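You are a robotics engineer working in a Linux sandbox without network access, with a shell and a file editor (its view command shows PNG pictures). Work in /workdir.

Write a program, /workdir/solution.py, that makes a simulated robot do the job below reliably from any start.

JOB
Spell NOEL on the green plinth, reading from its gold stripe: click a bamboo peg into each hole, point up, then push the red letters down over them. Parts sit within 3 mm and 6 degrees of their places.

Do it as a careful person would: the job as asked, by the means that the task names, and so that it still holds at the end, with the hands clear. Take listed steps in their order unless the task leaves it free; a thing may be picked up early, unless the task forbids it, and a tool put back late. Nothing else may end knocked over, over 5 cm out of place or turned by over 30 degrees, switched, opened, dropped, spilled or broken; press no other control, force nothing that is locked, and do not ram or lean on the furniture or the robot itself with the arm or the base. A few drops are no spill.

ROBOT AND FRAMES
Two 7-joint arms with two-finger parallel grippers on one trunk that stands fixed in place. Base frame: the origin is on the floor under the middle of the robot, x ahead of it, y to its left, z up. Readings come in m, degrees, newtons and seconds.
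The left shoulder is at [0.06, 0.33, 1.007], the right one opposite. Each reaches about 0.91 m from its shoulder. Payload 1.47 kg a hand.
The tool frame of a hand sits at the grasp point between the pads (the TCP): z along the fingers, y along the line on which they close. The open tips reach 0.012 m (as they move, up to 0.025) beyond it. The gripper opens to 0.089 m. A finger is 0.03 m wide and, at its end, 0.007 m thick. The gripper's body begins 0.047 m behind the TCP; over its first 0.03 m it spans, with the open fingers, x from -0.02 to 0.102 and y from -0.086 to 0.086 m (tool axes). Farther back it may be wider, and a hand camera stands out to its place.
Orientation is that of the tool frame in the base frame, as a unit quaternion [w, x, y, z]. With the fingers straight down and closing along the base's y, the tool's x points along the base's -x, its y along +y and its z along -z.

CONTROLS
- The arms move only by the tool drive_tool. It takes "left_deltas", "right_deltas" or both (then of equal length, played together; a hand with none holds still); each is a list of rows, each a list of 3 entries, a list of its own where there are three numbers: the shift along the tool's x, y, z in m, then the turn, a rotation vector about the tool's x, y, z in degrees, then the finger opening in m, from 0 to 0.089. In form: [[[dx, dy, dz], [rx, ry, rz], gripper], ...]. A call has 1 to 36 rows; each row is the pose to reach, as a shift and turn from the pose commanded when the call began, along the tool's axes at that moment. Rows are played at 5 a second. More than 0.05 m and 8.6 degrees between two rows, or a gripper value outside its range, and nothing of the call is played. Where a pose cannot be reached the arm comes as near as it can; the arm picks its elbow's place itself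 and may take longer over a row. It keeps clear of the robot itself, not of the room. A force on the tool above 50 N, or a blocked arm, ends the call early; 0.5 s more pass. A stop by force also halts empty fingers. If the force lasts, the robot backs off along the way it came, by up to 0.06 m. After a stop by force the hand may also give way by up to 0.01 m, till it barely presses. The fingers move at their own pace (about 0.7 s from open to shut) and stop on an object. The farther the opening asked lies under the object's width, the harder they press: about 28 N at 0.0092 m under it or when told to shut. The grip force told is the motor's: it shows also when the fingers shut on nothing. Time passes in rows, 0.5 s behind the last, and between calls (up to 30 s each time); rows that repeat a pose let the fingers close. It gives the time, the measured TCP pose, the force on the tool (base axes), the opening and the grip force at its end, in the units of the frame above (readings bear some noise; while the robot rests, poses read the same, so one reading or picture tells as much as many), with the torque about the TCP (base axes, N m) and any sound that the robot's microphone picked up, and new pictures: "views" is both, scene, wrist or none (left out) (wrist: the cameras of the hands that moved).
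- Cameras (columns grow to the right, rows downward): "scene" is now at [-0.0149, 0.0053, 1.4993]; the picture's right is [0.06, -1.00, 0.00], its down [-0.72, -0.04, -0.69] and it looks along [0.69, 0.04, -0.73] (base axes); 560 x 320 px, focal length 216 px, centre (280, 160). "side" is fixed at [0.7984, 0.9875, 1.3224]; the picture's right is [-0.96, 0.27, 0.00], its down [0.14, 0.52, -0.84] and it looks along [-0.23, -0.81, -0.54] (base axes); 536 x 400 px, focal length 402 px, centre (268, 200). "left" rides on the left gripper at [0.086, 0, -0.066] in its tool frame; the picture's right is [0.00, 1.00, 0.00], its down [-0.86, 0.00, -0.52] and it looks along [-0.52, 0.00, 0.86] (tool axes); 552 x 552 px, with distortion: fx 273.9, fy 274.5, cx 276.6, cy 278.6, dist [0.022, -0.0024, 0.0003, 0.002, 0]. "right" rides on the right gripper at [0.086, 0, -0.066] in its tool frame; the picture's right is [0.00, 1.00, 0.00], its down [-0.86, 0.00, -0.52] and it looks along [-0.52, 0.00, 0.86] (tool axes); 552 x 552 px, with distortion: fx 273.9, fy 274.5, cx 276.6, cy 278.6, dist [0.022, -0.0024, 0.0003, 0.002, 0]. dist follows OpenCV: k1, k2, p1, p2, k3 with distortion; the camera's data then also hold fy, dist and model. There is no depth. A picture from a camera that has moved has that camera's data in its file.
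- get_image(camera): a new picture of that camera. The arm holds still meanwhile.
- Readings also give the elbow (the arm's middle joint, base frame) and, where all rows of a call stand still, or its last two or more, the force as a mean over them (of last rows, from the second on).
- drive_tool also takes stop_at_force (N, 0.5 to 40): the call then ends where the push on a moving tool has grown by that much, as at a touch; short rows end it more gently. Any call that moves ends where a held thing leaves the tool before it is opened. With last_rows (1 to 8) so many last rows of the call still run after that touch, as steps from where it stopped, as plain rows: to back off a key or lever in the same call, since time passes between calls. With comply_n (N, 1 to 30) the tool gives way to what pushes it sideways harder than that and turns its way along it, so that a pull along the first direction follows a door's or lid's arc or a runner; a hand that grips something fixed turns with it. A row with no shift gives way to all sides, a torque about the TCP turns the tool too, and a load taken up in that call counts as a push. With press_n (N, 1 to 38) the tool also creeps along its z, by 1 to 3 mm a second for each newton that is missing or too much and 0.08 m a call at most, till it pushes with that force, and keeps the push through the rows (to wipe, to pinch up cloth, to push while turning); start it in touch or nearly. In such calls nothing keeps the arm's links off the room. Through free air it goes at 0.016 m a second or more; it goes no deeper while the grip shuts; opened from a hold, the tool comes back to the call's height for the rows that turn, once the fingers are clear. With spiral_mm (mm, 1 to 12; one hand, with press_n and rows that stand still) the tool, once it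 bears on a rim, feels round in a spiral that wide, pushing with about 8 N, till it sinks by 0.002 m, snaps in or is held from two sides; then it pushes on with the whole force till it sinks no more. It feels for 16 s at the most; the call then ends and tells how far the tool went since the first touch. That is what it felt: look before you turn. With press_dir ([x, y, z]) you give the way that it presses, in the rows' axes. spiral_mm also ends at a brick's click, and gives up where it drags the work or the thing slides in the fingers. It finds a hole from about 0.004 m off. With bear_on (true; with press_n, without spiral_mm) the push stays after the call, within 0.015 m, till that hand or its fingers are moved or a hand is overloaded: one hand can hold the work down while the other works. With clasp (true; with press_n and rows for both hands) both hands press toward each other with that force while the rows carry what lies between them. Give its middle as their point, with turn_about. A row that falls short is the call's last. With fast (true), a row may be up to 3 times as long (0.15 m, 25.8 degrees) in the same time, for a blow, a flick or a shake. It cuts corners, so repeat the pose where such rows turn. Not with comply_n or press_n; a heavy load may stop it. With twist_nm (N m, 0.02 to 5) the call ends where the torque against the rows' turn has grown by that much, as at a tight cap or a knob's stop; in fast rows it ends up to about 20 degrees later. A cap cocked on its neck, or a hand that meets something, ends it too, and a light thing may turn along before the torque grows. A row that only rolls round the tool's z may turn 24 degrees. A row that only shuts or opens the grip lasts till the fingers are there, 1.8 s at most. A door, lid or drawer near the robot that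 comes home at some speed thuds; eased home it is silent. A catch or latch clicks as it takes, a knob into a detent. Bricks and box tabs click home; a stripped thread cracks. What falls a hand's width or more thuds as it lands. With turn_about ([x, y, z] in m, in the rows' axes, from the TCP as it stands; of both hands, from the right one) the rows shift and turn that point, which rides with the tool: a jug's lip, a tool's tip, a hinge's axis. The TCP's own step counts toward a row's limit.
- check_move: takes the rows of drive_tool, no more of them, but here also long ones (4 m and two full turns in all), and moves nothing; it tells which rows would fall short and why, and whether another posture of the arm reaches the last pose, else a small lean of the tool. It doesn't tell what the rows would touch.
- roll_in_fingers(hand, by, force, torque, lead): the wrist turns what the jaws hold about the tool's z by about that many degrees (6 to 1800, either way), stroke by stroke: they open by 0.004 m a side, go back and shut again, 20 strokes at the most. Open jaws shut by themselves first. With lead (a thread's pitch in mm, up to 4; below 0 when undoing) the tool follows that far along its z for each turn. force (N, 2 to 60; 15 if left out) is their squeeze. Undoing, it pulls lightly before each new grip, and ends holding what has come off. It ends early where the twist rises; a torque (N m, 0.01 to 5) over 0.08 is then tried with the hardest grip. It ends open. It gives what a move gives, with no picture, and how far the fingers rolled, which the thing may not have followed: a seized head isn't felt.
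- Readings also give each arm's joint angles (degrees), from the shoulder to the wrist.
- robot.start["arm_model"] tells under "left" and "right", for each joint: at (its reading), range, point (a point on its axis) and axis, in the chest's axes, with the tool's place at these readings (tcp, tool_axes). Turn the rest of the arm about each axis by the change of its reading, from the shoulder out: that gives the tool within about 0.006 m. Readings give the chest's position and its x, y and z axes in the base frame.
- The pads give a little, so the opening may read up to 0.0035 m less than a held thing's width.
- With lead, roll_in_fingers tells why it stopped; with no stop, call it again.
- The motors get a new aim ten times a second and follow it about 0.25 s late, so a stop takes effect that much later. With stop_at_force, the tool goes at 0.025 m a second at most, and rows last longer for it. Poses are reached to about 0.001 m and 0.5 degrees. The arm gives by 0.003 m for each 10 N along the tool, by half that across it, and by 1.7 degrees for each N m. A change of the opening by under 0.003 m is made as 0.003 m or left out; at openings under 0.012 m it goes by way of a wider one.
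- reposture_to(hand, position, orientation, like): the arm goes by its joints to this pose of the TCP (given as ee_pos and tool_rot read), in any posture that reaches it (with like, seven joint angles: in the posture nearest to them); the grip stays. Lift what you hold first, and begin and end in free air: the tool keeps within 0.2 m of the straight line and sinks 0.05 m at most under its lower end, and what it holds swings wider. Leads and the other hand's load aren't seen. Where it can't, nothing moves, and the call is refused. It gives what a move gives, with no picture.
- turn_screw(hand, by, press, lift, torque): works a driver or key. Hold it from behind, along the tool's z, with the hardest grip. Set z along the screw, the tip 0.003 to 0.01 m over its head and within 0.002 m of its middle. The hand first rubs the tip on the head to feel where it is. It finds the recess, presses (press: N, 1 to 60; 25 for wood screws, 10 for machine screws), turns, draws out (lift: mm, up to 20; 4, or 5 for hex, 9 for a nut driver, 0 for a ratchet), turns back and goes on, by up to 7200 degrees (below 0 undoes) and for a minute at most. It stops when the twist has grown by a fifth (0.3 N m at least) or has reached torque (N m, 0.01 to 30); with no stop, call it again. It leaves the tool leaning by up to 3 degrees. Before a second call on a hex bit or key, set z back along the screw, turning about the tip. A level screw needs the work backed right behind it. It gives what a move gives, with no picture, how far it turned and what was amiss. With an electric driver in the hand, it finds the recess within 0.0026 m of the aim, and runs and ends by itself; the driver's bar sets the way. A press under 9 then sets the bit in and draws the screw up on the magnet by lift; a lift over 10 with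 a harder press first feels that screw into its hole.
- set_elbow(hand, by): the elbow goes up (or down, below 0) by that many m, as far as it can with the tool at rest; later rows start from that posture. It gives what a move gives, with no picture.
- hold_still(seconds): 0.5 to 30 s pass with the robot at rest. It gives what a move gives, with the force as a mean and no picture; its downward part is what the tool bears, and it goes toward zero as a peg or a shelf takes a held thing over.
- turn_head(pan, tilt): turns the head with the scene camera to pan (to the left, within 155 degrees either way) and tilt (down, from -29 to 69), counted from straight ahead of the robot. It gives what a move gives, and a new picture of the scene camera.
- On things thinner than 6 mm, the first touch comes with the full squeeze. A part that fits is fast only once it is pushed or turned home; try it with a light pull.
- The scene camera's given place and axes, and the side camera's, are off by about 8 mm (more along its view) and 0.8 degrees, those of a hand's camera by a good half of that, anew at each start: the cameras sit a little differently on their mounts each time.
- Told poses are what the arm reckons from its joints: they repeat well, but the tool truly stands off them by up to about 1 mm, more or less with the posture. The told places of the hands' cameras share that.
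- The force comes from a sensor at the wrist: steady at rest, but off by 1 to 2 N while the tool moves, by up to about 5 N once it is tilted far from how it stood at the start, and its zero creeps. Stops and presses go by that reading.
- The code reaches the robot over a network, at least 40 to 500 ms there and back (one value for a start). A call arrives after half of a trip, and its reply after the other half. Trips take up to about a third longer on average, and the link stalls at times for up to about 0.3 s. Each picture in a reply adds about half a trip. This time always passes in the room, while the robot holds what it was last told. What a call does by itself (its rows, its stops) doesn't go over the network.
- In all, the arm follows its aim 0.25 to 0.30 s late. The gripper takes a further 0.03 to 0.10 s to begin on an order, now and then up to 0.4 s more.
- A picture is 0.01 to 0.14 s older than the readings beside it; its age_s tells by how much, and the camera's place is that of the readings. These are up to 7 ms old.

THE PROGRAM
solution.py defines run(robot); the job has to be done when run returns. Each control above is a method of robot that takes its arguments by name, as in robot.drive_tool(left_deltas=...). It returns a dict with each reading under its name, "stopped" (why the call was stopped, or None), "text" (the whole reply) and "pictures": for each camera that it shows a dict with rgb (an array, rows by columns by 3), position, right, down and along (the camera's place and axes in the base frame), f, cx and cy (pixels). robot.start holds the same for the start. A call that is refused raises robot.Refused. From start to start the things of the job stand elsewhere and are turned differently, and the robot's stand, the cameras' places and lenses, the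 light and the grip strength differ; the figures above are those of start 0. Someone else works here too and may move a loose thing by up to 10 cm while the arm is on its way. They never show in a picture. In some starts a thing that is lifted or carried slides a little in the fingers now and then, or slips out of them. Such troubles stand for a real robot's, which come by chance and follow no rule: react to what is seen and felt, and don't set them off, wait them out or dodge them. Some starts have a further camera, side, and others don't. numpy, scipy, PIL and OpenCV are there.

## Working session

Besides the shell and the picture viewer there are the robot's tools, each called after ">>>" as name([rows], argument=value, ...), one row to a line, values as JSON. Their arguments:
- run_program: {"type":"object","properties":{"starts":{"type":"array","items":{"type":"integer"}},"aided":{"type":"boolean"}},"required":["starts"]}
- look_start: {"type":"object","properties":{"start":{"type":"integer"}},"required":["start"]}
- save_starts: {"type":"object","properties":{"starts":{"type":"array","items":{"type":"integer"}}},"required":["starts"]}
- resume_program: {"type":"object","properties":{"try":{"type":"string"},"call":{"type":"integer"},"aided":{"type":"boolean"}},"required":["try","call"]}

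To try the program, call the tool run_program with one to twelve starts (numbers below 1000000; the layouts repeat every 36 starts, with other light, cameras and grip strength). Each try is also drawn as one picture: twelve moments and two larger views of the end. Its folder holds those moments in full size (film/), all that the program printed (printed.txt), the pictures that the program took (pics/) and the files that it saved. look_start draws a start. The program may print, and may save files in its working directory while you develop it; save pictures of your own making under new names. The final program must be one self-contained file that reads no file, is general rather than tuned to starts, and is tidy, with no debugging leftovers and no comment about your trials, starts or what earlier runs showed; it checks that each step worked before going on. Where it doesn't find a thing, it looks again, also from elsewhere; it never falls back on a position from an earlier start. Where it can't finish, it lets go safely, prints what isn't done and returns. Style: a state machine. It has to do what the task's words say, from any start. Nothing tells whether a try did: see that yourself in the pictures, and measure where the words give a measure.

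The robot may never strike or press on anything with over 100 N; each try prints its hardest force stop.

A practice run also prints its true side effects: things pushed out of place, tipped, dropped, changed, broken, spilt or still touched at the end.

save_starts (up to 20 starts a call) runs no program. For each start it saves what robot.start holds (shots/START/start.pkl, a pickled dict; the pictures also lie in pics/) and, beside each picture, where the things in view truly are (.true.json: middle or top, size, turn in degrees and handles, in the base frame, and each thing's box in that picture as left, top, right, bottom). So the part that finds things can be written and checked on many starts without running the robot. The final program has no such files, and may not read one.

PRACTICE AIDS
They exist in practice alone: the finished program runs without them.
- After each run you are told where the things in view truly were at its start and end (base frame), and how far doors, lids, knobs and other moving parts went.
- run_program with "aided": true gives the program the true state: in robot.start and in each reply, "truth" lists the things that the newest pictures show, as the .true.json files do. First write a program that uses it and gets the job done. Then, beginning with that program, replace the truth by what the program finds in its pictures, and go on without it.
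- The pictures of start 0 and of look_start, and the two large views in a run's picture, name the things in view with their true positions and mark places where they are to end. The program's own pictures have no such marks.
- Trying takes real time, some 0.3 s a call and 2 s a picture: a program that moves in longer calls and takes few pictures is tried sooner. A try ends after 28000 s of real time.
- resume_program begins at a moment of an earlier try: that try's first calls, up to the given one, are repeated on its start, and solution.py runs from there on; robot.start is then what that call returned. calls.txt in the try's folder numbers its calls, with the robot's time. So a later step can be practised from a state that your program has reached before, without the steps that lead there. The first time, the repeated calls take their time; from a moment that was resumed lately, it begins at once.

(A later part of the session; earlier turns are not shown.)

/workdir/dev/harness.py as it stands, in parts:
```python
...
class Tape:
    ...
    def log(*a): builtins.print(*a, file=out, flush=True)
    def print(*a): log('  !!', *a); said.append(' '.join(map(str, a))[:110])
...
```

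>>> run_program(starts=[2,3,14,0,21,5,10,1,31,12,8,9], aided=true)

```text
start 2: the program ran to its end; ended at 389 s after 248 calls; force stops 0; side effects: none; picture: runs/016_start2/film.png
truly, at the start (base frame, m): tall letter n middle [0.488, -0.346, 0.807], turned 132.0 degrees; tall letter o middle [0.561, 0.326, 0.807], turned 79.0 degrees; tall letter e middle [0.625, -0.249, 0.807], turned -139.0 degrees; tall letter l middle [0.552, 0.243, 0.807], turned 174.0 degrees; bamboo peg middle [0.475, 0.1, 0.771], turned -90.0 degrees; bamboo peg middle [0.475, 0.06, 0.771], turned -90.0 degrees; bamboo peg middle [0.475, 0.02, 0.771], turned -90.0 degrees; bamboo peg middle [0.475, -0.02, 0.771], turned -90.0 degrees; bamboo peg middle [0.475, -0.06, 0.771], turned -90.0 degrees; bamboo peg middle [0.475, -0.1, 0.771], turned -90.0 degrees; bamboo peg middle [0.475, -0.14, 0.771], turned -90.0 degrees; sign plinth middle [0.595, -0.02, 0.764], turned -90.0 degrees; sign kit board middle [0.535, -0.02, 0.752], turned -90.0 degrees; foam letter b middle [0.783, -0.044, 0.761], turned 171.0 degrees; number one template middle [0.803, 0.166, 0.74], turned -90.0 degrees; set square middle [0.786, 0.091, 0.741], turned -178.0 degrees
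truly, at the end (base frame, m): tall letter n middle [0.488, -0.346, 0.807], turned 132.0 degrees; tall letter o middle [0.515, 0.306, 0.807], turned 90.0 degrees; tall letter e middle [0.609, -0.35, 0.807], turned -150.0 degrees; tall letter l middle [0.559, 0.214, 0.807], turned -180.0 degrees; bamboo peg middle [0.594, 0.129, 0.776], turned -92.0 degrees; bamboo peg middle [0.594, 0.079, 0.776], turned -91.0 degrees; bamboo peg middle [0.594, 0.022, 0.776], turned -92.0 degrees; bamboo peg middle [0.594, -0.04, 0.776], turned -96.0 degrees; bamboo peg middle [0.594, -0.072, 0.776], turned -92.0 degrees; bamboo peg middle [0.597, -0.105, 0.78], turned 172.0 degrees; bamboo peg middle [0.594, -0.161, 0.776], turned -93.0 degrees
truly, parts that move: second pink pin box lid turns from 0 (shut) to 95 (open) degrees: -0 at the start, -0 to -0 on the way, -0 at the end
t=389 calls=248 The peg is not where it was. | Not done: no peg is clicked into hole 6; the N is not on its pegs; the O is not on its pegs; the E is not on i

start 3: the program ran to its end; ended at 1835 s after 907 calls; force stops 0; side effects: none; picture: runs/016_start3/film.png
truly, at the start (base frame, m): tall letter n middle [0.54, -0.29, 0.807], turned -107.0 degrees; tall letter o middle [0.686, 0.391, 0.807], turned -52.0 degrees; tall letter e middle [0.647, -0.29, 0.807], turned -50.0 degrees; tall letter l middle [0.586, 0.301, 0.807], turned -95.0 degrees; bamboo peg middle [0.525, 0.15, 0.771], turned -90.0 degrees; bamboo peg middle [0.525, 0.11, 0.771], turned -90.0 degrees; bamboo peg middle [0.525, 0.07, 0.771], turned -90.0 degrees; bamboo peg middle [0.525, 0.03, 0.771], turned -90.0 degrees; bamboo peg middle [0.525, -0.01, 0.771], turned -90.0 degrees; bamboo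 peg middle [0.525, -0.05, 0.771], turned -90.0 degrees; bamboo peg middle [0.525, -0.09, 0.771], turned -90.0 degrees; sign kit board middle [0.585, 0.03, 0.752], turned -90.0 degrees; sign plinth middle [0.645, 0.03, 0.764], turned -90.0 degrees
truly, at the end (base frame, m): tall letter n middle [0.537, -0.288, 0.807], turned -106.0 degrees; tall letter o middle [0.679, 0.394, 0.807], turned -51.0 degrees; tall letter e middle [0.644, -0.288, 0.807], turned -50.0 degrees; tall letter l middle [0.58, 0.303, 0.807], turned -94.0 degrees; bamboo peg middle [0.639, 0.18, 0.776], turned -89.0 degrees; bamboo peg middle [0.633, 0.144, 0.78], turned 40.0 degrees; bamboo peg middle [0.53, 0.311, 0.756], turned 176.0 degrees; bamboo peg middle [0.64, 0.011, 0.776], turned -63.0 degrees; bamboo peg middle [0.52, -0.008, 0.771], turned -90.0 degrees; bamboo peg middle [0.52, -0.048, 0.771], turned -89.0 degrees; bamboo peg middle [0.521, -0.088, 0.771], turned -90.0 degrees
truly, parts that move: second pink pin box lid turns from 0 (shut) to 95 (open) degrees: -0 at the start, -0 to -0 on the way, -0 at the end
t=1835 calls=907 The peg is not where it was. | The peg is not where it was. | The peg is not where it was. | The peg is not where it was. | The peg is not where it was. | The peg is not where it was. | The peg is not where it was. | Not done: no peg is clicked into hole 2; no peg is clicked into hole 3; no peg is clicked into hole 5; no peg

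start 14: the program ran to its end; ended at 462 s after 227 calls; force stops 0; side effects: none; picture: runs/016_start14/film.png
truly, at the start (base frame, m): tall letter n middle [0.546, -0.24, 0.807], turned 149.0 degrees; tall letter o middle [0.459, 0.292, 0.807], turned -11.0 degrees; tall letter e middle [0.527, -0.316, 0.807], turned -146.0 degrees; tall letter l middle [0.566, 0.222, 0.807], turned 117.0 degrees; bamboo peg middle [0.475, 0.1, 0.771], turned -90.0 degrees; bamboo peg middle [0.475, 0.06, 0.771], turned -90.0 degrees; bamboo peg middle [0.475, 0.02, 0.771], turned -90.0 degrees; bamboo peg middle [0.475, -0.02, 0.771], turned -90.0 degrees; bamboo peg middle [0.475, -0.06, 0.771], turned -90.0 degrees; bamboo peg middle [0.475, -0.1, 0.771], turned -90.0 degrees; bamboo peg middle [0.475, -0.14, 0.771], turned -90.0 degrees; sign kit board middle [0.535, -0.02, 0.752], turned -90.0 degrees; sign plinth middle [0.595, -0.02, 0.764], turned -90.0 degrees; letter x template middle [0.729, 0.343, 0.741], turned -90.0 degrees
truly, at the end (base frame, m): tall letter n middle [0.595, 0.102, 0.831], turned -90.0 degrees; tall letter o middle [0.594, 0.02, 0.831], turned -90.0 degrees; tall letter e middle [0.595, -0.062, 0.831], turned -90.0 degrees; tall letter l middle [0.596, -0.144, 0.831], turned -90.0 degrees; bamboo peg middle [0.594, 0.127, 0.777], turned -89.0 degrees; bamboo peg middle [0.594, 0.077, 0.777], turned -90.0 degrees; bamboo peg middle [0.595, 0.02, 0.776], turned -87.0 degrees; bamboo peg middle [0.595, -0.042, 0.776], turned -87.0 degrees; bamboo peg middle [0.595, -0.074, 0.776], turned -88.0 degrees; bamboo peg middle [0.595, -0.122, 0.776], turned -88.0 degrees; bamboo peg middle [0.595, -0.163, 0.776],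 turned -89.0 degrees
truly, parts that move: second pink pin box lid turns from 0 (shut) to 95 (open) degrees: -0 at the start, -0 to -0 on the way, -0 at the end
t=462 calls=227 NOEL stands on its pegs.

start 0: the program ran to its end; ended at 990 s after 491 calls; force stops 0; side effects: none; picture: runs/016_start0/film.png
truly, at the start (base frame, m): tall letter n middle [0.651, -0.025, 0.807], turned 6.0 degrees; tall letter o middle [0.586, 0.346, 0.807], turned 178.0 degrees; tall letter e middle [0.642, -0.332, 0.775], turned -15.0 degrees; tall letter l middle [0.658, 0.57, 0.755], turned -164.0 degrees; bamboo peg middle [0.625, 0.25, 0.771], turned -90.0 degrees; bamboo peg middle [0.625, 0.21, 0.771], turned -90.0 degrees; bamboo peg middle [0.625, 0.17, 0.771], turned -90.0 degrees; bamboo peg middle [0.625, 0.13, 0.771], turned -90.0 degrees; bamboo peg middle [0.625, 0.09, 0.771], turned -90.0 degrees; bamboo peg middle [0.625, 0.05, 0.771], turned -90.0 degrees; bamboo peg middle [0.625, 0.01, 0.771], turned -90.0 degrees; sign kit board middle [0.685, 0.13, 0.752], turned -90.0 degrees
truly, at the end (base frame, m): tall letter n middle [0.664, -0.103, 0.807], turned -1.0 degrees; tall letter o middle [0.586, 0.345, 0.807], turned 178.0 degrees; tall letter e middle [0.642, -0.332, 0.775], turned -15.0 degrees; tall letter l middle [0.658, 0.57, 0.755], turned -164.0 degrees; bamboo peg middle [0.745, 0.277, 0.776], turned -90.0 degrees; bamboo peg middle [0.745, 0.227, 0.776], turned -13.0 degrees; bamboo peg middle [0.745, 0.17, 0.776], turned -89.0 degrees; bamboo peg middle [0.745, 0.108, 0.776], turned -89.0 degrees; bamboo peg middle [0.738, 0.09, 0.78], turned 20.0 degrees; bamboo peg middle [0.744, 0.028, 0.776], turned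 -76.0 degrees; bamboo peg middle [0.744, -0.013, 0.778], turned -74.0 degrees
truly, parts that move: first yellow pin box lid turns from 0 (shut) to 95 (open) degrees: -0 at the start, -0 to -0 on the way, -0 at the end; second pink pin box lid turns from 0 (shut) to 95 (open) degrees: -0 at the start, -0 to -0 on the way, -0 at the end; second yellow pin box lid turns from 0 (shut) to 95 (open) degrees: -0 at the start, -0 to -0 on the way, -0 at the end
t=990 calls=491 There is no way on with the peg as it sits in the fingers. | The peg has not gone into its hole. | The peg has moved by 37 mm in the fingers. | There is no way on with the peg as it sits in the fingers. | The peg has moved by 3 mm in the fingers. | There is no way on with the peg as it sits in the fingers. | The peg is not where it was. | Not done: no peg is clicked into hole 5; the N is not on its pegs; the O is not on its pegs; the E is not on i

start 21: the program ran to its end; ended at 527 s after 243 calls; force stops 0; side effects: none; picture: runs/016_start21/film.png
truly, at the start (base frame, m): tall letter n middle [0.705, -0.284, 0.807], turned -98.0 degrees; tall letter o middle [0.641, 0.247, 0.807], turned 56.0 degrees; tall letter e middle [0.721, -0.096, 0.807], turned 89.0 degrees; tall letter l middle [0.712, 0.309, 0.807], turned -79.0 degrees; bamboo peg middle [0.675, 0.15, 0.771], turned -90.0 degrees; bamboo peg middle [0.675, 0.11, 0.771], turned -90.0 degrees; bamboo peg middle [0.675, 0.07, 0.771], turned -90.0 degrees; bamboo peg middle [0.675, 0.03, 0.771], turned -90.0 degrees; bamboo peg middle [0.675, -0.01, 0.771], turned -90.0 degrees; bamboo peg middle [0.675, -0.05, 0.771], turned -90.0 degrees; bamboo peg middle [0.675, -0.09, 0.771], turned -90.0 degrees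; sign kit board middle [0.735, 0.03, 0.752], turned -90.0 degrees
truly, at the end (base frame, m): tall letter n middle [0.705, -0.284, 0.807], turned -98.0 degrees; tall letter o middle [0.641, 0.247, 0.807], turned 56.0 degrees; tall letter e middle [0.673, -0.204, 0.807], turned 90.0 degrees; tall letter l middle [0.712, 0.309, 0.807], turned -79.0 degrees; bamboo peg middle [0.794, 0.179, 0.776], turned -89.0 degrees; bamboo peg middle [0.794, 0.129, 0.776], turned -90.0 degrees; bamboo peg middle [0.794, 0.072, 0.777], turned -90.0 degrees; bamboo peg middle [0.795, 0.01, 0.776], turned -85.0 degrees; bamboo peg middle [0.791, -0.019, 0.78], turned -134.0 degrees; bamboo peg middle [0.795, -0.07, 0.776], turned -80.0 degrees; bamboo peg middle [0.795, -0.111, 0.776], turned -80.0 degrees
t=527 calls=243 The peg has not gone into its hole. | The peg has moved by 20 mm in the fingers. | The peg is not where it was. | Not done: no peg is clicked into hole 5; the N is not on its pegs; the O is not on its pegs; the E is not on i

start 5: the program ran to its end; ended at 613 s after 343 calls; force stops 0; side effects: none; picture: runs/016_start5/film.png
truly, at the start (base frame, m): tall letter n middle [0.601, -0.258, 0.807], turned -179.0 degrees; tall letter o middle [0.774, 0.372, 0.807], turned 129.0 degrees; tall letter e middle [0.638, -0.364, 0.755], turned 155.0 degrees; tall letter l middle [0.691, 0.316, 0.807], turned 124.0 degrees; bamboo peg middle [0.625, 0.2, 0.771], turned -90.0 degrees; bamboo peg middle [0.625, 0.16, 0.771], turned -90.0 degrees; bamboo peg middle [0.625, 0.12, 0.771], turned -90.0 degrees; bamboo peg middle [0.625, 0.08, 0.771], turned -90.0 degrees; bamboo peg middle [0.625, 0.04, 0.771], turned -90.0 degrees; bamboo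 peg middle [0.625, 0.0, 0.771], turned -90.0 degrees; bamboo peg middle [0.625, -0.04, 0.771], turned -90.0 degrees; sign kit board middle [0.685, 0.08, 0.752], turned -90.0 degrees; sign plinth middle [0.745, 0.08, 0.764], turned -90.0 degrees
truly, at the end (base frame, m): tall letter n middle [0.745, 0.202, 0.831], turned -90.0 degrees; tall letter o middle [0.744, 0.12, 0.831], turned 90.0 degrees; tall letter e middle [0.745, 0.038, 0.831], turned -90.0 degrees; tall letter l middle [0.745, -0.044, 0.831], turned -90.0 degrees; bamboo peg middle [0.744, 0.227, 0.777], turned -90.0 degrees; bamboo peg middle [0.745, 0.177, 0.777], turned -90.0 degrees; bamboo peg middle [0.745, 0.12, 0.777], turned -90.0 degrees; bamboo peg middle [0.745, 0.058, 0.776], turned -88.0 degrees; bamboo peg middle [0.745, 0.026, 0.776], turned -89.0 degrees; bamboo peg middle [0.745, -0.022, 0.776], turned -90.0 degrees; bamboo peg middle [0.745, -0.063, 0.776], turned -89.0 degrees
t=612 calls=343 NOEL stands on its pegs.

start 10: the program ran to its end; ended at 511 s after 317 calls; force stops 0; side effects: none; picture: runs/016_start10/film.png
truly, at the start (base frame, m): tall letter n middle [0.783, -0.035, 0.756], turned 92.0 degrees; tall letter o middle [0.764, 0.412, 0.756], turned -68.0 degrees; tall letter e middle [0.55, -0.058, 0.807], turned 60.0 degrees; tall letter l middle [0.536, 0.42, 0.807], turned -88.0 degrees; bamboo peg middle [0.525, 0.25, 0.771], turned -90.0 degrees; bamboo peg middle [0.525, 0.21, 0.771], turned -90.0 degrees; bamboo peg middle [0.525, 0.17, 0.771], turned -90.0 degrees; bamboo peg middle [0.525, 0.13, 0.771], turned -90.0 degrees; bamboo peg middle [0.525, 0.09, 0.771], turned -90.0 degrees; bamboo peg middle [0.525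, 0.05, 0.771], turned -90.0 degrees; bamboo peg middle [0.525, 0.01, 0.771], turned -90.0 degrees
truly, at the end (base frame, m): tall letter n middle [0.645, 0.252, 0.831], turned -90.0 degrees; tall letter o middle [0.645, 0.171, 0.831], turned 90.0 degrees; tall letter e middle [0.645, 0.088, 0.831], turned -90.0 degrees; tall letter l middle [0.644, 0.007, 0.831], turned -91.0 degrees; bamboo peg middle [0.645, 0.277, 0.777], turned -88.0 degrees; bamboo peg middle [0.645, 0.227, 0.777], turned -86.0 degrees; bamboo peg middle [0.645, 0.17, 0.777], turned -89.0 degrees; bamboo peg middle [0.645, 0.108, 0.776], turned -88.0 degrees; bamboo peg middle [0.645, 0.076, 0.776], turned -91.0 degrees; bamboo peg middle [0.644, 0.028, 0.776], turned -92.0 degrees; bamboo peg middle [0.644, -0.013, 0.776], turned -93.0 degrees
truly, parts that move: second yellow pin box lid turns from 0 (shut) to 95 (open) degrees: -0 at the start, -0 to -0 on the way, -0 at the end
t=511 calls=317 The peg has moved by 3 mm in the fingers. | NOEL stands on its pegs.

start 1: the program ran to its end; ended at 747 s after 379 calls; force stops 0; side effects: none; picture: runs/016_start1/film.png
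truly, at the start (base frame, m): tall letter n middle [0.724, -0.32, 0.807], turned 9.0 degrees; tall letter o middle [0.692, 0.259, 0.807], turned 171.0 degrees; tall letter e middle [0.606, -0.282, 0.807], turned 152.0 degrees; tall letter l middle [0.584, 0.381, 0.807], turned 149.0 degrees; bamboo peg middle [0.625, 0.15, 0.771], turned -90.0 degrees; bamboo peg middle [0.625, 0.11, 0.771], turned -90.0 degrees; bamboo peg middle [0.625, 0.07, 0.771], turned -90.0 degrees; bamboo peg middle [0.625, 0.03, 0.771], turned -90.0 degrees; bamboo peg middle [0.625, -0.01, 0.771], turned -90.0 degrees; bamboo peg middle [0.625, -0.05, 0.771], turned -90.0 degrees; bamboo peg middle [0.625, -0.09, 0.771], turned -90.0 degrees
truly, at the end (base frame, m): tall letter n middle [0.724, -0.32, 0.807], turned 9.0 degrees; tall letter o middle [0.692, 0.259, 0.807], turned 171.0 degrees; tall letter e middle [0.606, -0.282, 0.807], turned 152.0 degrees; tall letter l middle [0.584, 0.381, 0.807], turned 149.0 degrees; bamboo peg middle [0.745, 0.178, 0.776], turned -88.0 degrees; bamboo peg middle [0.745, 0.128, 0.776], turned -87.0 degrees; bamboo peg middle [0.745, 0.071, 0.776], turned -88.0 degrees; bamboo peg middle [0.745, 0.009, 0.776], turned -88.0 degrees; bamboo peg middle [0.745, -0.023, 0.776], turned -44.0 degrees; bamboo peg middle [0.745, -0.071, 0.776], turned -94.0 degrees; bamboo peg middle [0.664, -0.211, 0.771], turned -75.0 degrees
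truly, parts that move: second pink pin box lid turns from 0 (shut) to 95 (open) degrees: -0 at the start, -0 to -0 on the way, -0 at the end
t=746 calls=379 The peg has moved by 16 mm in the fingers. | The peg is not where it was. | The peg has moved by 3 mm in the fingers. | The peg has not gone into its hole. | The peg has moved by 8 mm in the fingers. | There is no way on with the peg as it sits in the fingers. | GRIP: the fingers shut to 0 mm | Not done: no peg is clicked into hole 7; the N is not on its pegs; the O is not on its pegs; the E is not on i

start 31: the program ran to its end; ended at 466 s after 255 calls; force stops 0; side effects: none; picture: runs/016_start31/film.png
truly, at the start (base frame, m): tall letter n middle [0.736, -0.248, 0.807], turned -175.0 degrees; tall letter o middle [0.534, 0.157, 0.807], turned -73.0 degrees; tall letter e middle [0.62, -0.288, 0.807], turned -133.0 degrees; tall letter l middle [0.729, 0.381, 0.807], turned 105.0 degrees; bamboo peg middle [0.575, 0.2, 0.771], turned -90.0 degrees; bamboo peg middle [0.575, 0.16, 0.771], turned -90.0 degrees; bamboo peg middle [0.575, 0.12, 0.771], turned -90.0 degrees; bamboo peg middle [0.575, 0.08, 0.771], turned -90.0 degrees; bamboo peg middle [0.575, 0.04, 0.771], turned -90.0 degrees; bamboo peg middle [0.575, 0.0, 0.771], turned -90.0 degrees; bamboo peg middle [0.575, -0.04, 0.771], turned -90.0 degrees; sign kit board middle [0.635, 0.08, 0.752], turned -90.0 degrees; sign plinth middle [0.695, 0.08, 0.764], turned -90.0 degrees
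truly, at the end (base frame, m): tall letter n middle [0.696, 0.203, 0.831], turned -90.0 degrees; tall letter o middle [0.696, 0.121, 0.831], turned -90.0 degrees; tall letter e middle [0.696, 0.039, 0.831], turned -90.0 degrees; tall letter l middle [0.696, -0.043, 0.831], turned -90.0 degrees; bamboo peg middle [0.696, 0.228, 0.777], turned -90.0 degrees; bamboo peg middle [0.696, 0.178, 0.777], turned -88.0 degrees; bamboo peg middle [0.696, 0.121, 0.776], turned -92.0 degrees; bamboo peg middle [0.696, 0.059, 0.777], turned -91.0 degrees; bamboo peg middle [0.695, 0.027, 0.776], turned -77.0 degrees; bamboo peg middle [0.695, -0.021, 0.776], turned -63.0 degrees; bamboo peg middle [0.695, -0.062, 0.776], turned -73.0 degrees
t=466 calls=255 NOEL stands on its pegs.

start 12: the program ran to its end; ended at 1502 s after 766 calls; force stops 0; side effects: none; picture: runs/016_start12/film.png
truly, at the start (base frame, m): tall letter n middle [0.614, -0.189, 0.807], turned -74.0 degrees; tall letter o middle [0.529, 0.145, 0.807], turned 76.0 degrees; tall letter e middle [0.747, -0.412, 0.755], turned -150.0 degrees; tall letter l middle [0.731, 0.308, 0.807], turned 95.0 degrees; bamboo peg middle [0.575, 0.15, 0.771], turned -90.0 degrees; bamboo peg middle [0.575, 0.11, 0.771], turned -90.0 degrees; bamboo peg middle [0.575, 0.07, 0.771], turned -90.0 degrees; bamboo peg middle [0.575, 0.03, 0.771], turned -90.0 degrees; bamboo peg middle [0.575, -0.01, 0.771], turned -90.0 degrees; bamboo peg middle [0.575, -0.05, 0.771], turned -90.0 degrees; bamboo peg middle [0.575, -0.09, 0.771], turned -90.0 degrees; sign kit board middle [0.635, 0.03, 0.752], turned -90.0 degrees; sign plinth middle [0.695, 0.03, 0.764], turned -90.0 degrees
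truly, at the end (base frame, m): tall letter n middle [0.612, -0.193, 0.807], turned -74.0 degrees; tall letter o middle [0.528, 0.142, 0.807], turned 75.0 degrees; tall letter e middle [0.747, -0.412, 0.755], turned -150.0 degrees; tall letter l middle [0.73, 0.304, 0.807], turned 95.0 degrees; bamboo peg middle [0.694, 0.173, 0.776], turned -92.0 degrees; bamboo peg middle [0.694, 0.123, 0.776], turned -91.0 degrees; bamboo peg middle [0.693, 0.066, 0.776], turned -91.0 degrees; bamboo peg middle [0.693, 0.004, 0.776], turned -90.0 degrees; bamboo peg middle [0.693, -0.028, 0.776], turned -93.0 degrees; bamboo peg middle [0.693, -0.076, 0.776], turned -94.0 degrees; bamboo peg middle [0.692, -0.118, 0.784], turned -135.0 degrees
truly, parts that move: second pink pin box lid turns from 0 (shut) to 95 (open) degrees: -0 at the start, -0 to -0 on the way, -0 at the end
t=1502 calls=766 The peg is not where it was. | The peg is not where it was. | The peg is not where it was. | The peg is not where it was. | The peg is not where it was. | The peg is not where it was. | The peg is not where it was. | Not done: no peg is clicked into hole 7; the N is not on its pegs; the O is not on its pegs; the E is not on i

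start 8: the program ran to its end; ended at 369 s after 216 calls; force stops 0; side effects: none; picture: runs/016_start8/film.png
truly, at the start (base frame, m): tall letter n middle [0.493, -0.049, 0.807], turned -139.0 degrees; tall letter o middle [0.469, 0.479, 0.807], turned 91.0 degrees; tall letter e middle [0.664, -0.1, 0.807], turned 130.0 degrees; tall letter l middle [0.535, 0.494, 0.807], turned 75.0 degrees; bamboo peg middle [0.525, 0.3, 0.771], turned -90.0 degrees; bamboo peg middle [0.525, 0.26, 0.771], turned -90.0 degrees; bamboo peg middle [0.525, 0.22, 0.771], turned -90.0 degrees; bamboo peg middle [0.525, 0.18, 0.771], turned -90.0 degrees; bamboo peg middle [0.525, 0.14, 0.771], turned -90.0 degrees; bamboo peg middle [0.525, 0.1, 0.771], turned -90.0 degrees; bamboo peg middle [0.525, 0.06, 0.771], turned -90.0 degrees; sign kit board middle [0.585, 0.18, 0.752], turned -90.0 degrees; sign plinth middle [0.645, 0.18, 0.764], turned -90.0 degrees
truly, at the end (base frame, m): tall letter n middle [0.646, 0.304, 0.831], turned -90.0 degrees; tall letter o middle [0.646, 0.221, 0.831], turned 90.0 degrees; tall letter e middle [0.646, 0.14, 0.831], turned -90.0 degrees; tall letter l middle [0.645, 0.058, 0.831], turned -90.0 degrees; bamboo peg middle [0.646, 0.329, 0.776], turned -90.0 degrees; bamboo peg middle [0.646, 0.279, 0.776], turned -90.0 degrees; bamboo peg middle [0.646, 0.222, 0.776], turned -89.0 degrees; bamboo peg middle [0.645, 0.16, 0.776], turned -89.0 degrees; bamboo peg middle [0.645, 0.128, 0.776], turned -88.0 degrees; bamboo peg middle [0.645, 0.08, 0.776], turned -88.0 degrees; bamboo peg middle [0.645, 0.039, 0.776], turned -88.0 degrees
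t=369 calls=216 NOEL stands on its pegs.

start 9: the program ran to its end; ended at 465 s after 300 calls; force stops 0; side effects: none; picture: runs/016_start9/film.png
truly, at the start (base frame, m): tall letter n middle [0.544, -0.202, 0.807], turned -53.0 degrees; tall letter o middle [0.74, 0.248, 0.807], turned -19.0 degrees; tall letter e middle [0.656, -0.231, 0.807], turned 171.0 degrees; tall letter l middle [0.56, 0.288, 0.807], turned 171.0 degrees; bamboo peg middle [0.575, 0.15, 0.771], turned -90.0 degrees; bamboo peg middle [0.575, 0.11, 0.771], turned -90.0 degrees; bamboo peg middle [0.575, 0.07, 0.771], turned -90.0 degrees; bamboo peg middle [0.575, 0.03, 0.771], turned -90.0 degrees; bamboo peg middle [0.575, -0.01, 0.771], turned -90.0 degrees; bamboo peg middle [0.575, -0.05, 0.771], turned -90.0 degrees; bamboo peg middle [0.575, -0.09, 0.771], turned -90.0 degrees; sign kit board middle [0.635, 0.03, 0.752], turned -90.0 degrees; sign plinth middle [0.695, 0.03, 0.764], turned -90.0 degrees; foam number three middle [0.908, -0.255, 0.762], turned 114.0 degrees; round template middle [0.904, -0.238, 0.74], turned -90.0 degrees
truly, at the end (base frame, m): tall letter n middle [0.544, -0.202, 0.807], turned -53.0 degrees; tall letter o middle [0.706, 0.265, 0.807], turned -30.0 degrees; tall letter e middle [0.66, -0.252, 0.807], turned -179.0 degrees; tall letter l middle [0.57, 0.311, 0.807], turned 180.0 degrees; bamboo peg middle [0.695, 0.178, 0.776], turned -88.0 degrees; bamboo peg middle [0.695, 0.128, 0.776], turned -87.0 degrees; bamboo peg middle [0.695, 0.071, 0.776], turned -87.0 degrees; bamboo peg middle [0.695, 0.009, 0.776], turned -88.0 degrees; bamboo peg middle [0.695, -0.023, 0.776], turned -88.0 degrees; bamboo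 peg middle [0.608, -0.065, 0.756], turned -117.0 degrees; bamboo peg middle [0.696, -0.112, 0.776], turned -89.0 degrees
truly, parts that move: second pink pin box lid turns from 0 (shut) to 95 (open) degrees: -0 at the start, -0 to -0 on the way, -0 at the end
t=465 calls=300 CARRY: the left hand did not get there (stopped in row 7 (left hand): the held thing left the tool; the comman | Not done: no peg is clicked into hole 6; the N is not on its pegs; the O is not on its pegs; the E is not on i
```

```bash
cd /workdir && grep -h "firm" runs/016_start*/log.txt | awk '{print $2,$3,$4,$6,$8,$11,$12,$13,$15}' | sort | awk '{printf "%s | ", $0; if (NR%3==0) print ""}' | head -60
```

```text
False [-1.6, -2.1] 0.14 high [-0.3, 0.7, 1.8] 0/7 | False [-1.7, -1.2] 0.21 low [0.9, -1.9, 1.0] 0/4 | False [-2.3, -1.6] 0.04 high [-0.3, 0.5, 0.8] 0/3 | 
False [-3.9, -2.8] 0.09 high [-0.9, 0.0, 3.2] 0/0 | False [0.8, 0.7] 0.37 low [1.5, 1.8, 1.0] 0/179 | False [0.9, 1.0] 0.33 low [-2.2, 1.2, -1.3] 90/91 | 
False [0.9, 1.9] 0.01 low [0.9, -0.4, -0.1] 0/1 | False [1.0, 1.7] 0.02 low [0.7, -0.1, 0.5] 0/2 | False [1.0, 2.2] 0.01 low [1.2, 0.0, -1.5] 0/0 | 
False [1.1, 2.2] 0.0 low [0.8, 0.0, -1.6] 0/1 | False [1.2, 1.8] 0.0 low [-0.7, 0.0, -0.1] 0/2 | False [1.3, 2.0] 0.0 low [0.1, -0.4, -0.1] 0/1 | 
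False [1.4, 1.6] 0.02 low [-0.2, 0.0, 0.5] 0/2 | False [1.5, 0.7] 0.03 low [-0.2, -0.2, -2.0] 0/2 | False [1.6, 2.0] 0.04 low [-0.3, 0.3, -1.6] 0/0 | 
False [1.8, 2.2] 0.15 low [0.3, 1.1, -0.7] 0/1 | False [1.8, 2.3] 0.01 low [-0.2, -0.1, 0.5] 0/1 | False [2.1, 2.3] 0.0 low [-0.4, 0.5, 1.2] 0/2 | 
False [2.5, 2.6] 0.1 low [-0.3, -1.1, 2.3] 0/177 | False [3.0, 3.7] 0.01 high [2.9, -2.4, 1.5] 0/3 | True [-0.0, 0.4] 0.0 low [1.2, 0.5, -0.2] 0/1 | 
True [-0.1, 0.4] 0.0 high [1.7, 0.6, 0.0] 0/1 | True [-0.2, -0.2] 0.17 low [0.1, 0.2, 5.5] 0/176 | True [-0.2, -0.2] 0.2 low [2.7, 2.0, 2.9] 0/15 | 
True [-0.2, 0.2] -1 low [1.3, 0.2, 0.1] 0/1 | True [-0.2, 1.1] 0.0 low [0.3, 0.3, 0.3] 0/1 | True [-0.2, 1.4] 0.02 low [1.4, 0.4, -0.4] 0/0 | 
True [-0.3, -0.3] 0.17 low [-0.6, 0.4, 1.6] 0/0 | True [-0.3, -1.1] 0.12 low [5.8, 12.7, -9.1] 0/177 | True [-0.3, 1.2] 0.01 low [-0.7, 0.2, 0.1] 0/1 | 
True [-0.4, 0.0] 0.0 low [0.4, 0.1, -0.5] 0/0 | True [-0.4, 0.5] 0.08 low [0.5, -0.4, 1.1] 0/1 | True [-0.4, 0.6] 0.0 low [-0.8, -0.1, -0.4] 0/0 | 
True [-0.5, -0.2] -1 low [-0.9, -0.9, 2.7] 0/3 | True [-0.5, -0.5] 0.0 low [-1.0, 2.0, 4.8] 0/4 | True [-0.5, 0.0] 0.0 low [-0.7, -0.2, 3.0] 0/3 | 
True [-0.5, 0.3] -1 low [-0.3, 0.1, -0.2] 0/1 | True [-0.5, 0.5] 0.0 low [1.0, 1.2, -1.2] 0/1 | True [-0.5, 0.6] 0.01 low [0.3, -0.1, 0.6] 0/2 | 
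True [-0.5, 0.8] 0.02 low [0.2, 0.6, -0.1] 0/2 | True [-0.6, -0.3] 0.0 low [-0.4, -0.4, 0.2] 0/1 | True [-0.6, 0.7] 0.02 low [0.3, 0.2, 0.3] 0/2 | 
True [-0.6, 1.3] 0.15 low [0.4, 0.1, 0.5] 0/0 | True [-0.7, -0.1] 0.0 low [1.1, 1.5, -0.6] 0/1 | True [-0.7, -0.4] 0.0 low [-1.0, 0.2, 3.6] 0/3 | 
True [-0.7, 0.4] 0.0 low [0.1, 0.0, -1.3] 0/2 | True [-0.7, 0.8] 0.01 low [0.1, -0.5, 0.6] 0/1 | True [-0.8, -0.1] -1 low [1.2, -0.0, -0.3] 0/1 | 
True [-0.8, -0.2] 0.0 low [0.1, 0.2, -0.7] 0/0 | True [-0.8, -0.4] 0.0 low [0.4, 0.8, -0.5] 0/2 | True [-0.9, -0.1] 0.0 low [1.6, 1.5, -0.5] 0/1 | 
True [-0.9, -0.4] 0.0 low [1.3, 1.0, -1.0] 0/1 | True [-1.0, -0.0] 0.06 low [0.8, -0.5, 2.0] 0/0 | True [-1.0, -0.4] 0.01 low [-0.1, 0.0, 0.8] 0/1 | 
True [-1.1, -0.4] 0.0 low [0.6, 0.4, 0.8] 0/1 | True [-1.3, -0.9] 0.01 low [1.2, 0.8, -0.7] 0/1 | True [-1.5, -0.3] 0.02 low [1.9, 1.0, -0.3] 0/0 | 
True [-1.5, 0.0] 0.01 low [0.3, -0.7, 0.1] 0/0 | True [-1.7, -0.6] 0.15 high [0.7, -0.9, 0.3] 0/7 | True [-1.8, 0.3] 0.03 low [-0.5, -1.0, -0.2] 0/2 | 
True [-1.9, -0.5] 0.02 low [9.8, -7.9, -10.0] 0/27 | True [-1.9, 0.3] 0.03 low [0.5, 0.2, 0.6] 0/4 | True [0.0, 0.0] 0.02 high [0.5, -0.8, 1.0] 0/0 | 
True [0.0, 0.0] 0.09 high [0.0, -1.3, 3.2] 0/5 | True [0.0, 0.0] 0.11 high [0.0, 0.4, -0.4] 0/1 | True [0.0, 0.0] 0.19 high [-0.3, 0.3, -0.7] 2/2 | 
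True [0.0, 1.4] 0.01 high [-0.2, -0.3, -0.7] 0/1 | True [0.1, 0.1] 0.01 high [0.1, 0.4, 0.3] 0/2 | True [0.1, 0.3] 0.01 low [-1.1, -0.4, 0.7] 0/0 | 
True [0.1, 0.7] 0.01 low [-1.4, 0.3, 3.7] 0/4 | True [0.2, 1.6] 0.01 high [0.6, -0.7, -1.2] 0/1 | True [0.3, -0.6] 0.0 low [0.2, 0.8, 2.4] 0/2 | 
True [0.3, 0.6] 0.01 low [-0.5, -0.0, -0.8] 0/0 | True [0.3, 0.9] 0.09 low [0.0, 0.0, 0.9] 0/0 | True [0.3, 1.1] 0.0 high [-0.7, -1.3, -0.8] 0/1 | 
True [0.3, 1.1] 0.08 low [0.0, -0.4, 1.2] 0/1 | True [0.3, 1.8] 0.0 low [1.4, 1.0, -1.4] 0/0 | True [0.4, -0.3] 0.05 low [-0.3, -0.5, 1.4] 0/5 | 
True [0.4, 0.1] 0.06 low [-0.2, -0.1, -1.4] 0/1 | True [0.4, 0.5] 0.01 high [-0.7, 0.1, 0.5] 0/1 | True [0.4, 0.8] 0.05 low [-0.2, -0.3, 1.4] 0/0 | 
True [0.4, 1.8] 0.03 low [1.2, 0.3, -0.9] 0/1 | True [0.5, 0.3] 0.0 low [-0.3, 0.1, -0.6] 0/2 | True [0.5, 0.3] 0.07 low [-0.6, -0.6, 2.6] 0/12 | 
True [0.5, 0.5] 0.01 low [-0.3, 0.1, -0.5] 0/2 | True [0.5, 1.4] 0.01 low [0.5, -0.5, -0.5] 0/2 | True [0.6, 0.7] 0.09 high [-0.2, 1.1, -3.0] 90/88 | 
True [0.6, 0.8] 0.0 high [1.8, 1.0, -0.2] 0/1 | True [0.6, 0.8] 0.0 low [-0.9, 0.5, 3.3] 0/5 | True [0.7, 0.6] 0.02 low [-0.4, -0.5, 0.2] 0/2 | 
True [0.7, 0.9] 0.06 low [-0.4, 0.4, -1.5] 0/1 | True [0.7, 1.1] 0.01 high [1.0, 0.5, -0.9] 0/1 | True [0.7, 1.1] 0.15 low [0.2, 0.3, 0.4] 0/1 | 
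True [0.8, 0.8] 0.0 low [0.2, 0.3, -0.8] 0/2 | True [0.8, 1.0] 0.01 high [1.2, 0.4, 0.0] 0/1 | True [0.8, 1.3] 0.0 low [-0.5, 0.6, 1.4] 0/1 | 
True [0.8, 1.7] 0.04 low [-0.0, 0.9, -1.5] 0/1 | True [0.9, 1.1] 0.06 low [-1.0, 0.6, -1.5] 0/1 | True [1.0, 1.3] 0.04 low [-0.5, 0.7, -1.9] 0/2 | 
True [1.0, 1.3] 0.07 high [-0.1, 0.4, 1.1] 0/2 | True [1.1, 1.5] 0.1 low [-0.7, 0.3, -1.0] 0/0 | True [1.2, 1.6] 0.15 low [0.3, 1.2, -0.9] 0/1 | 
True [1.3, 1.5] 0.07 low [-0.0, -0.1, -1.3] 90/90 | True [1.4, 1.3] 0.11 low [0.1, -0.0, -0.2] 0/1 | True [1.5, 1.6] 0.0 low [0.0, -0.3, -1.7] 0/0 | 
```

```bash
cd /workdir && cat > dev/ctx.py <<'E'
import sys,re,glob
tag=sys.argv[1]; before=int(sys.argv[2]); after=int(sys.argv[3]); nth=int(sys.argv[4]) if len(sys.argv)>4 else 0
L=[l.rstrip() for l in open(f'/workdir/runs/{tag}/log.txt') if 'peg height' not in l and not re.search(r'\] (CHOOSE|APPROACH|LET_GO|CARRY|CHECK_GRIP)$',l.rstrip())]
idx=[i for i,l in enumerate(L) if '!!' in l]; i=idx[nth]
print('==',tag,len(idx)); print('\n'.join(re.sub(r'\s+',' ',l)[:170] for l in L[max(0,i-before):i+after]))
E
python dev/ctx.py 016_start2 12 10; python dev/ctx.py 016_start21 10 22
```

```text
== 016_start2 2
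 [96] drive_tool {'stopped': 'row 16 (left hand): it sank and bears again, or is held from two sides; the com', 'rst touch': [-0.0016, 0.0013, -0.0233], 'heard': 'snap'}
 off [-0.4, 0.5, -5.7] [-1.0, 0.3, 2.2] w 8.2
 MOVE peg left 15/115 > 15/110 from [80.0, -120.0, 14.0] to [101.0, 0.0, 20.0] lean 0 rows 4
 measure peg misfit 0.0 err [-0.1, 0.5, 0.2] tilt 0/0
170s [102] GRIP
 w 8.2
 firm True [1.1, 1.5] misfit 0.1 cam low nominal err [-0.7, 0.3, -1.0] tilt 0/0
176s [106] PRESS_PEG
 [108] drive_tool {'stopped': 'row 16 (left hand): it sank and bears again, or is held from two sides; the com', 'rst touch': [-0.0039, -0.0024, -0.0142]}
 off [-2.7, -3.4, 3.1] [-0.9, 1.2, 1.1] w 8.2
 MOVE peg left 15/110 > 15/110 from [101.0, 0.0, 23.1] to [101.0, 0.0, 20.0] lean 0 rows 1
 measure peg misfit 0.865 err [-2.1, -15.4, 0.3] tilt 0/90 yaw 172.0
 !! The peg is not where it was.
194s [112] FIND_PEGS
216s [123] FIND_PEGS
 loose [-176.2, -25.6, 1.3] heading 46 err [-25.9, 26.6, -17.4] tilt 5/0
 MOVE peg right 15/134 > 15/143 from [120.0, -120.0, 14.0] to [142.0, 0.0, 20.0] lean 0 rows 4
 measure peg misfit 0.015 err [-0.1, 0.5, 0.2] tilt 0/0
226s [130] GRIP
 w 8.2
 firm True [-0.3, 1.2] misfit 0.01 cam low nominal err [-0.7, 0.2, 0.1] tilt 0/1
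232s [134] PRESS_PEG
== 016_start21 4
198s [97] PRESS_PEG
 [99] drive_tool {'stopped': 'row 16 (left hand): it sank and bears again, or is held from two sides; the com', 'rst touch': [0.0001, -0.0005, -0.0215], 'heard': 'snap'}
 off [0.8, -0.9, -4.6] [0.1, -0.3, 1.0] w 8.0
 MOVE peg left 42/130 > 42/128 from [40.0, -120.0, 14.0] to [53.0, 0.0, 20.0] lean 0 rows 4
 measure peg misfit 0.003 err [1.1, 0.6, -0.5] tilt 0/0
222s [107] GRIP
 w 8.0
 firm True [0.4, 1.8] misfit 0.03 cam low nominal err [1.2, 0.3, -0.9] tilt 0/1
229s [111] PRESS_PEG
 [113] drive_tool {'rst touch': [-0.001, -0.0026, -0.0069]}
 !! The peg has not gone into its hole.
 slip foot [9.9, -16.9, 1.9] angle -16.2 fit err [8.5, -11.7, -5.5] tilt 17/10 nominal err [1.3, 0.7, -6.5] tilt 1/10
 !! The peg has moved by 20 mm in the fingers.
 off [3.7, -5.7, 26.4] [0.1, -0.6, 0.0] w 8.0
 MOVE peg left 43/129 > 25/155 from [64.1, 4.4, 50.4] to [53.0, 0.0, 20.0] lean 0 rows 4
 firm True [-1.9, -0.5] misfit 0.02 cam low nominal err [9.8, -7.9, -10.0] tilt 0/27
268s [126] PRESS_PEG
 [128] drive_tool {'stopped': 'row 16 (left hand): it sank and bears again, or is held from two sides; the com', 'rst touch': [0.0017, -0.0021, -0.0161]}
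 off [2.1, -2.5, -7.7] [0.2, -0.3, 0.7] w 7.6
 MOVE peg left 42/128 > 42/128 from [53.0, 0.0, 20.0] to [53.0, 0.0, 20.0] lean 0 rows 1
 measure peg misfit 1.116 err [5.1, -2.9, -3.5] tilt 0/90 yaw -134.0
 !! The peg is not where it was.
285s [132] FIND_PEGS
304s [140] FIND_PEGS
317s [144] FIND_PEGS
333s [151] FIND_PEGS
357s [161] FIND_PEGS
377s [169] FIND_PEGS
408s [181] FIND_PEGS
 loose [61.6, 9.1, 3.7] heading -43 err [0.4, 1.6, -0.1] tilt 92/90 yaw -134.0
 MOVE peg right 15/-27 > 14/-4 from [80.0, -120.0, 14.0] to [101.0, 0.0, 20.0] lean 0 rows 10
 measure peg misfit 0.016 err [1.2, 0.6, -0.5] tilt 0/0
```

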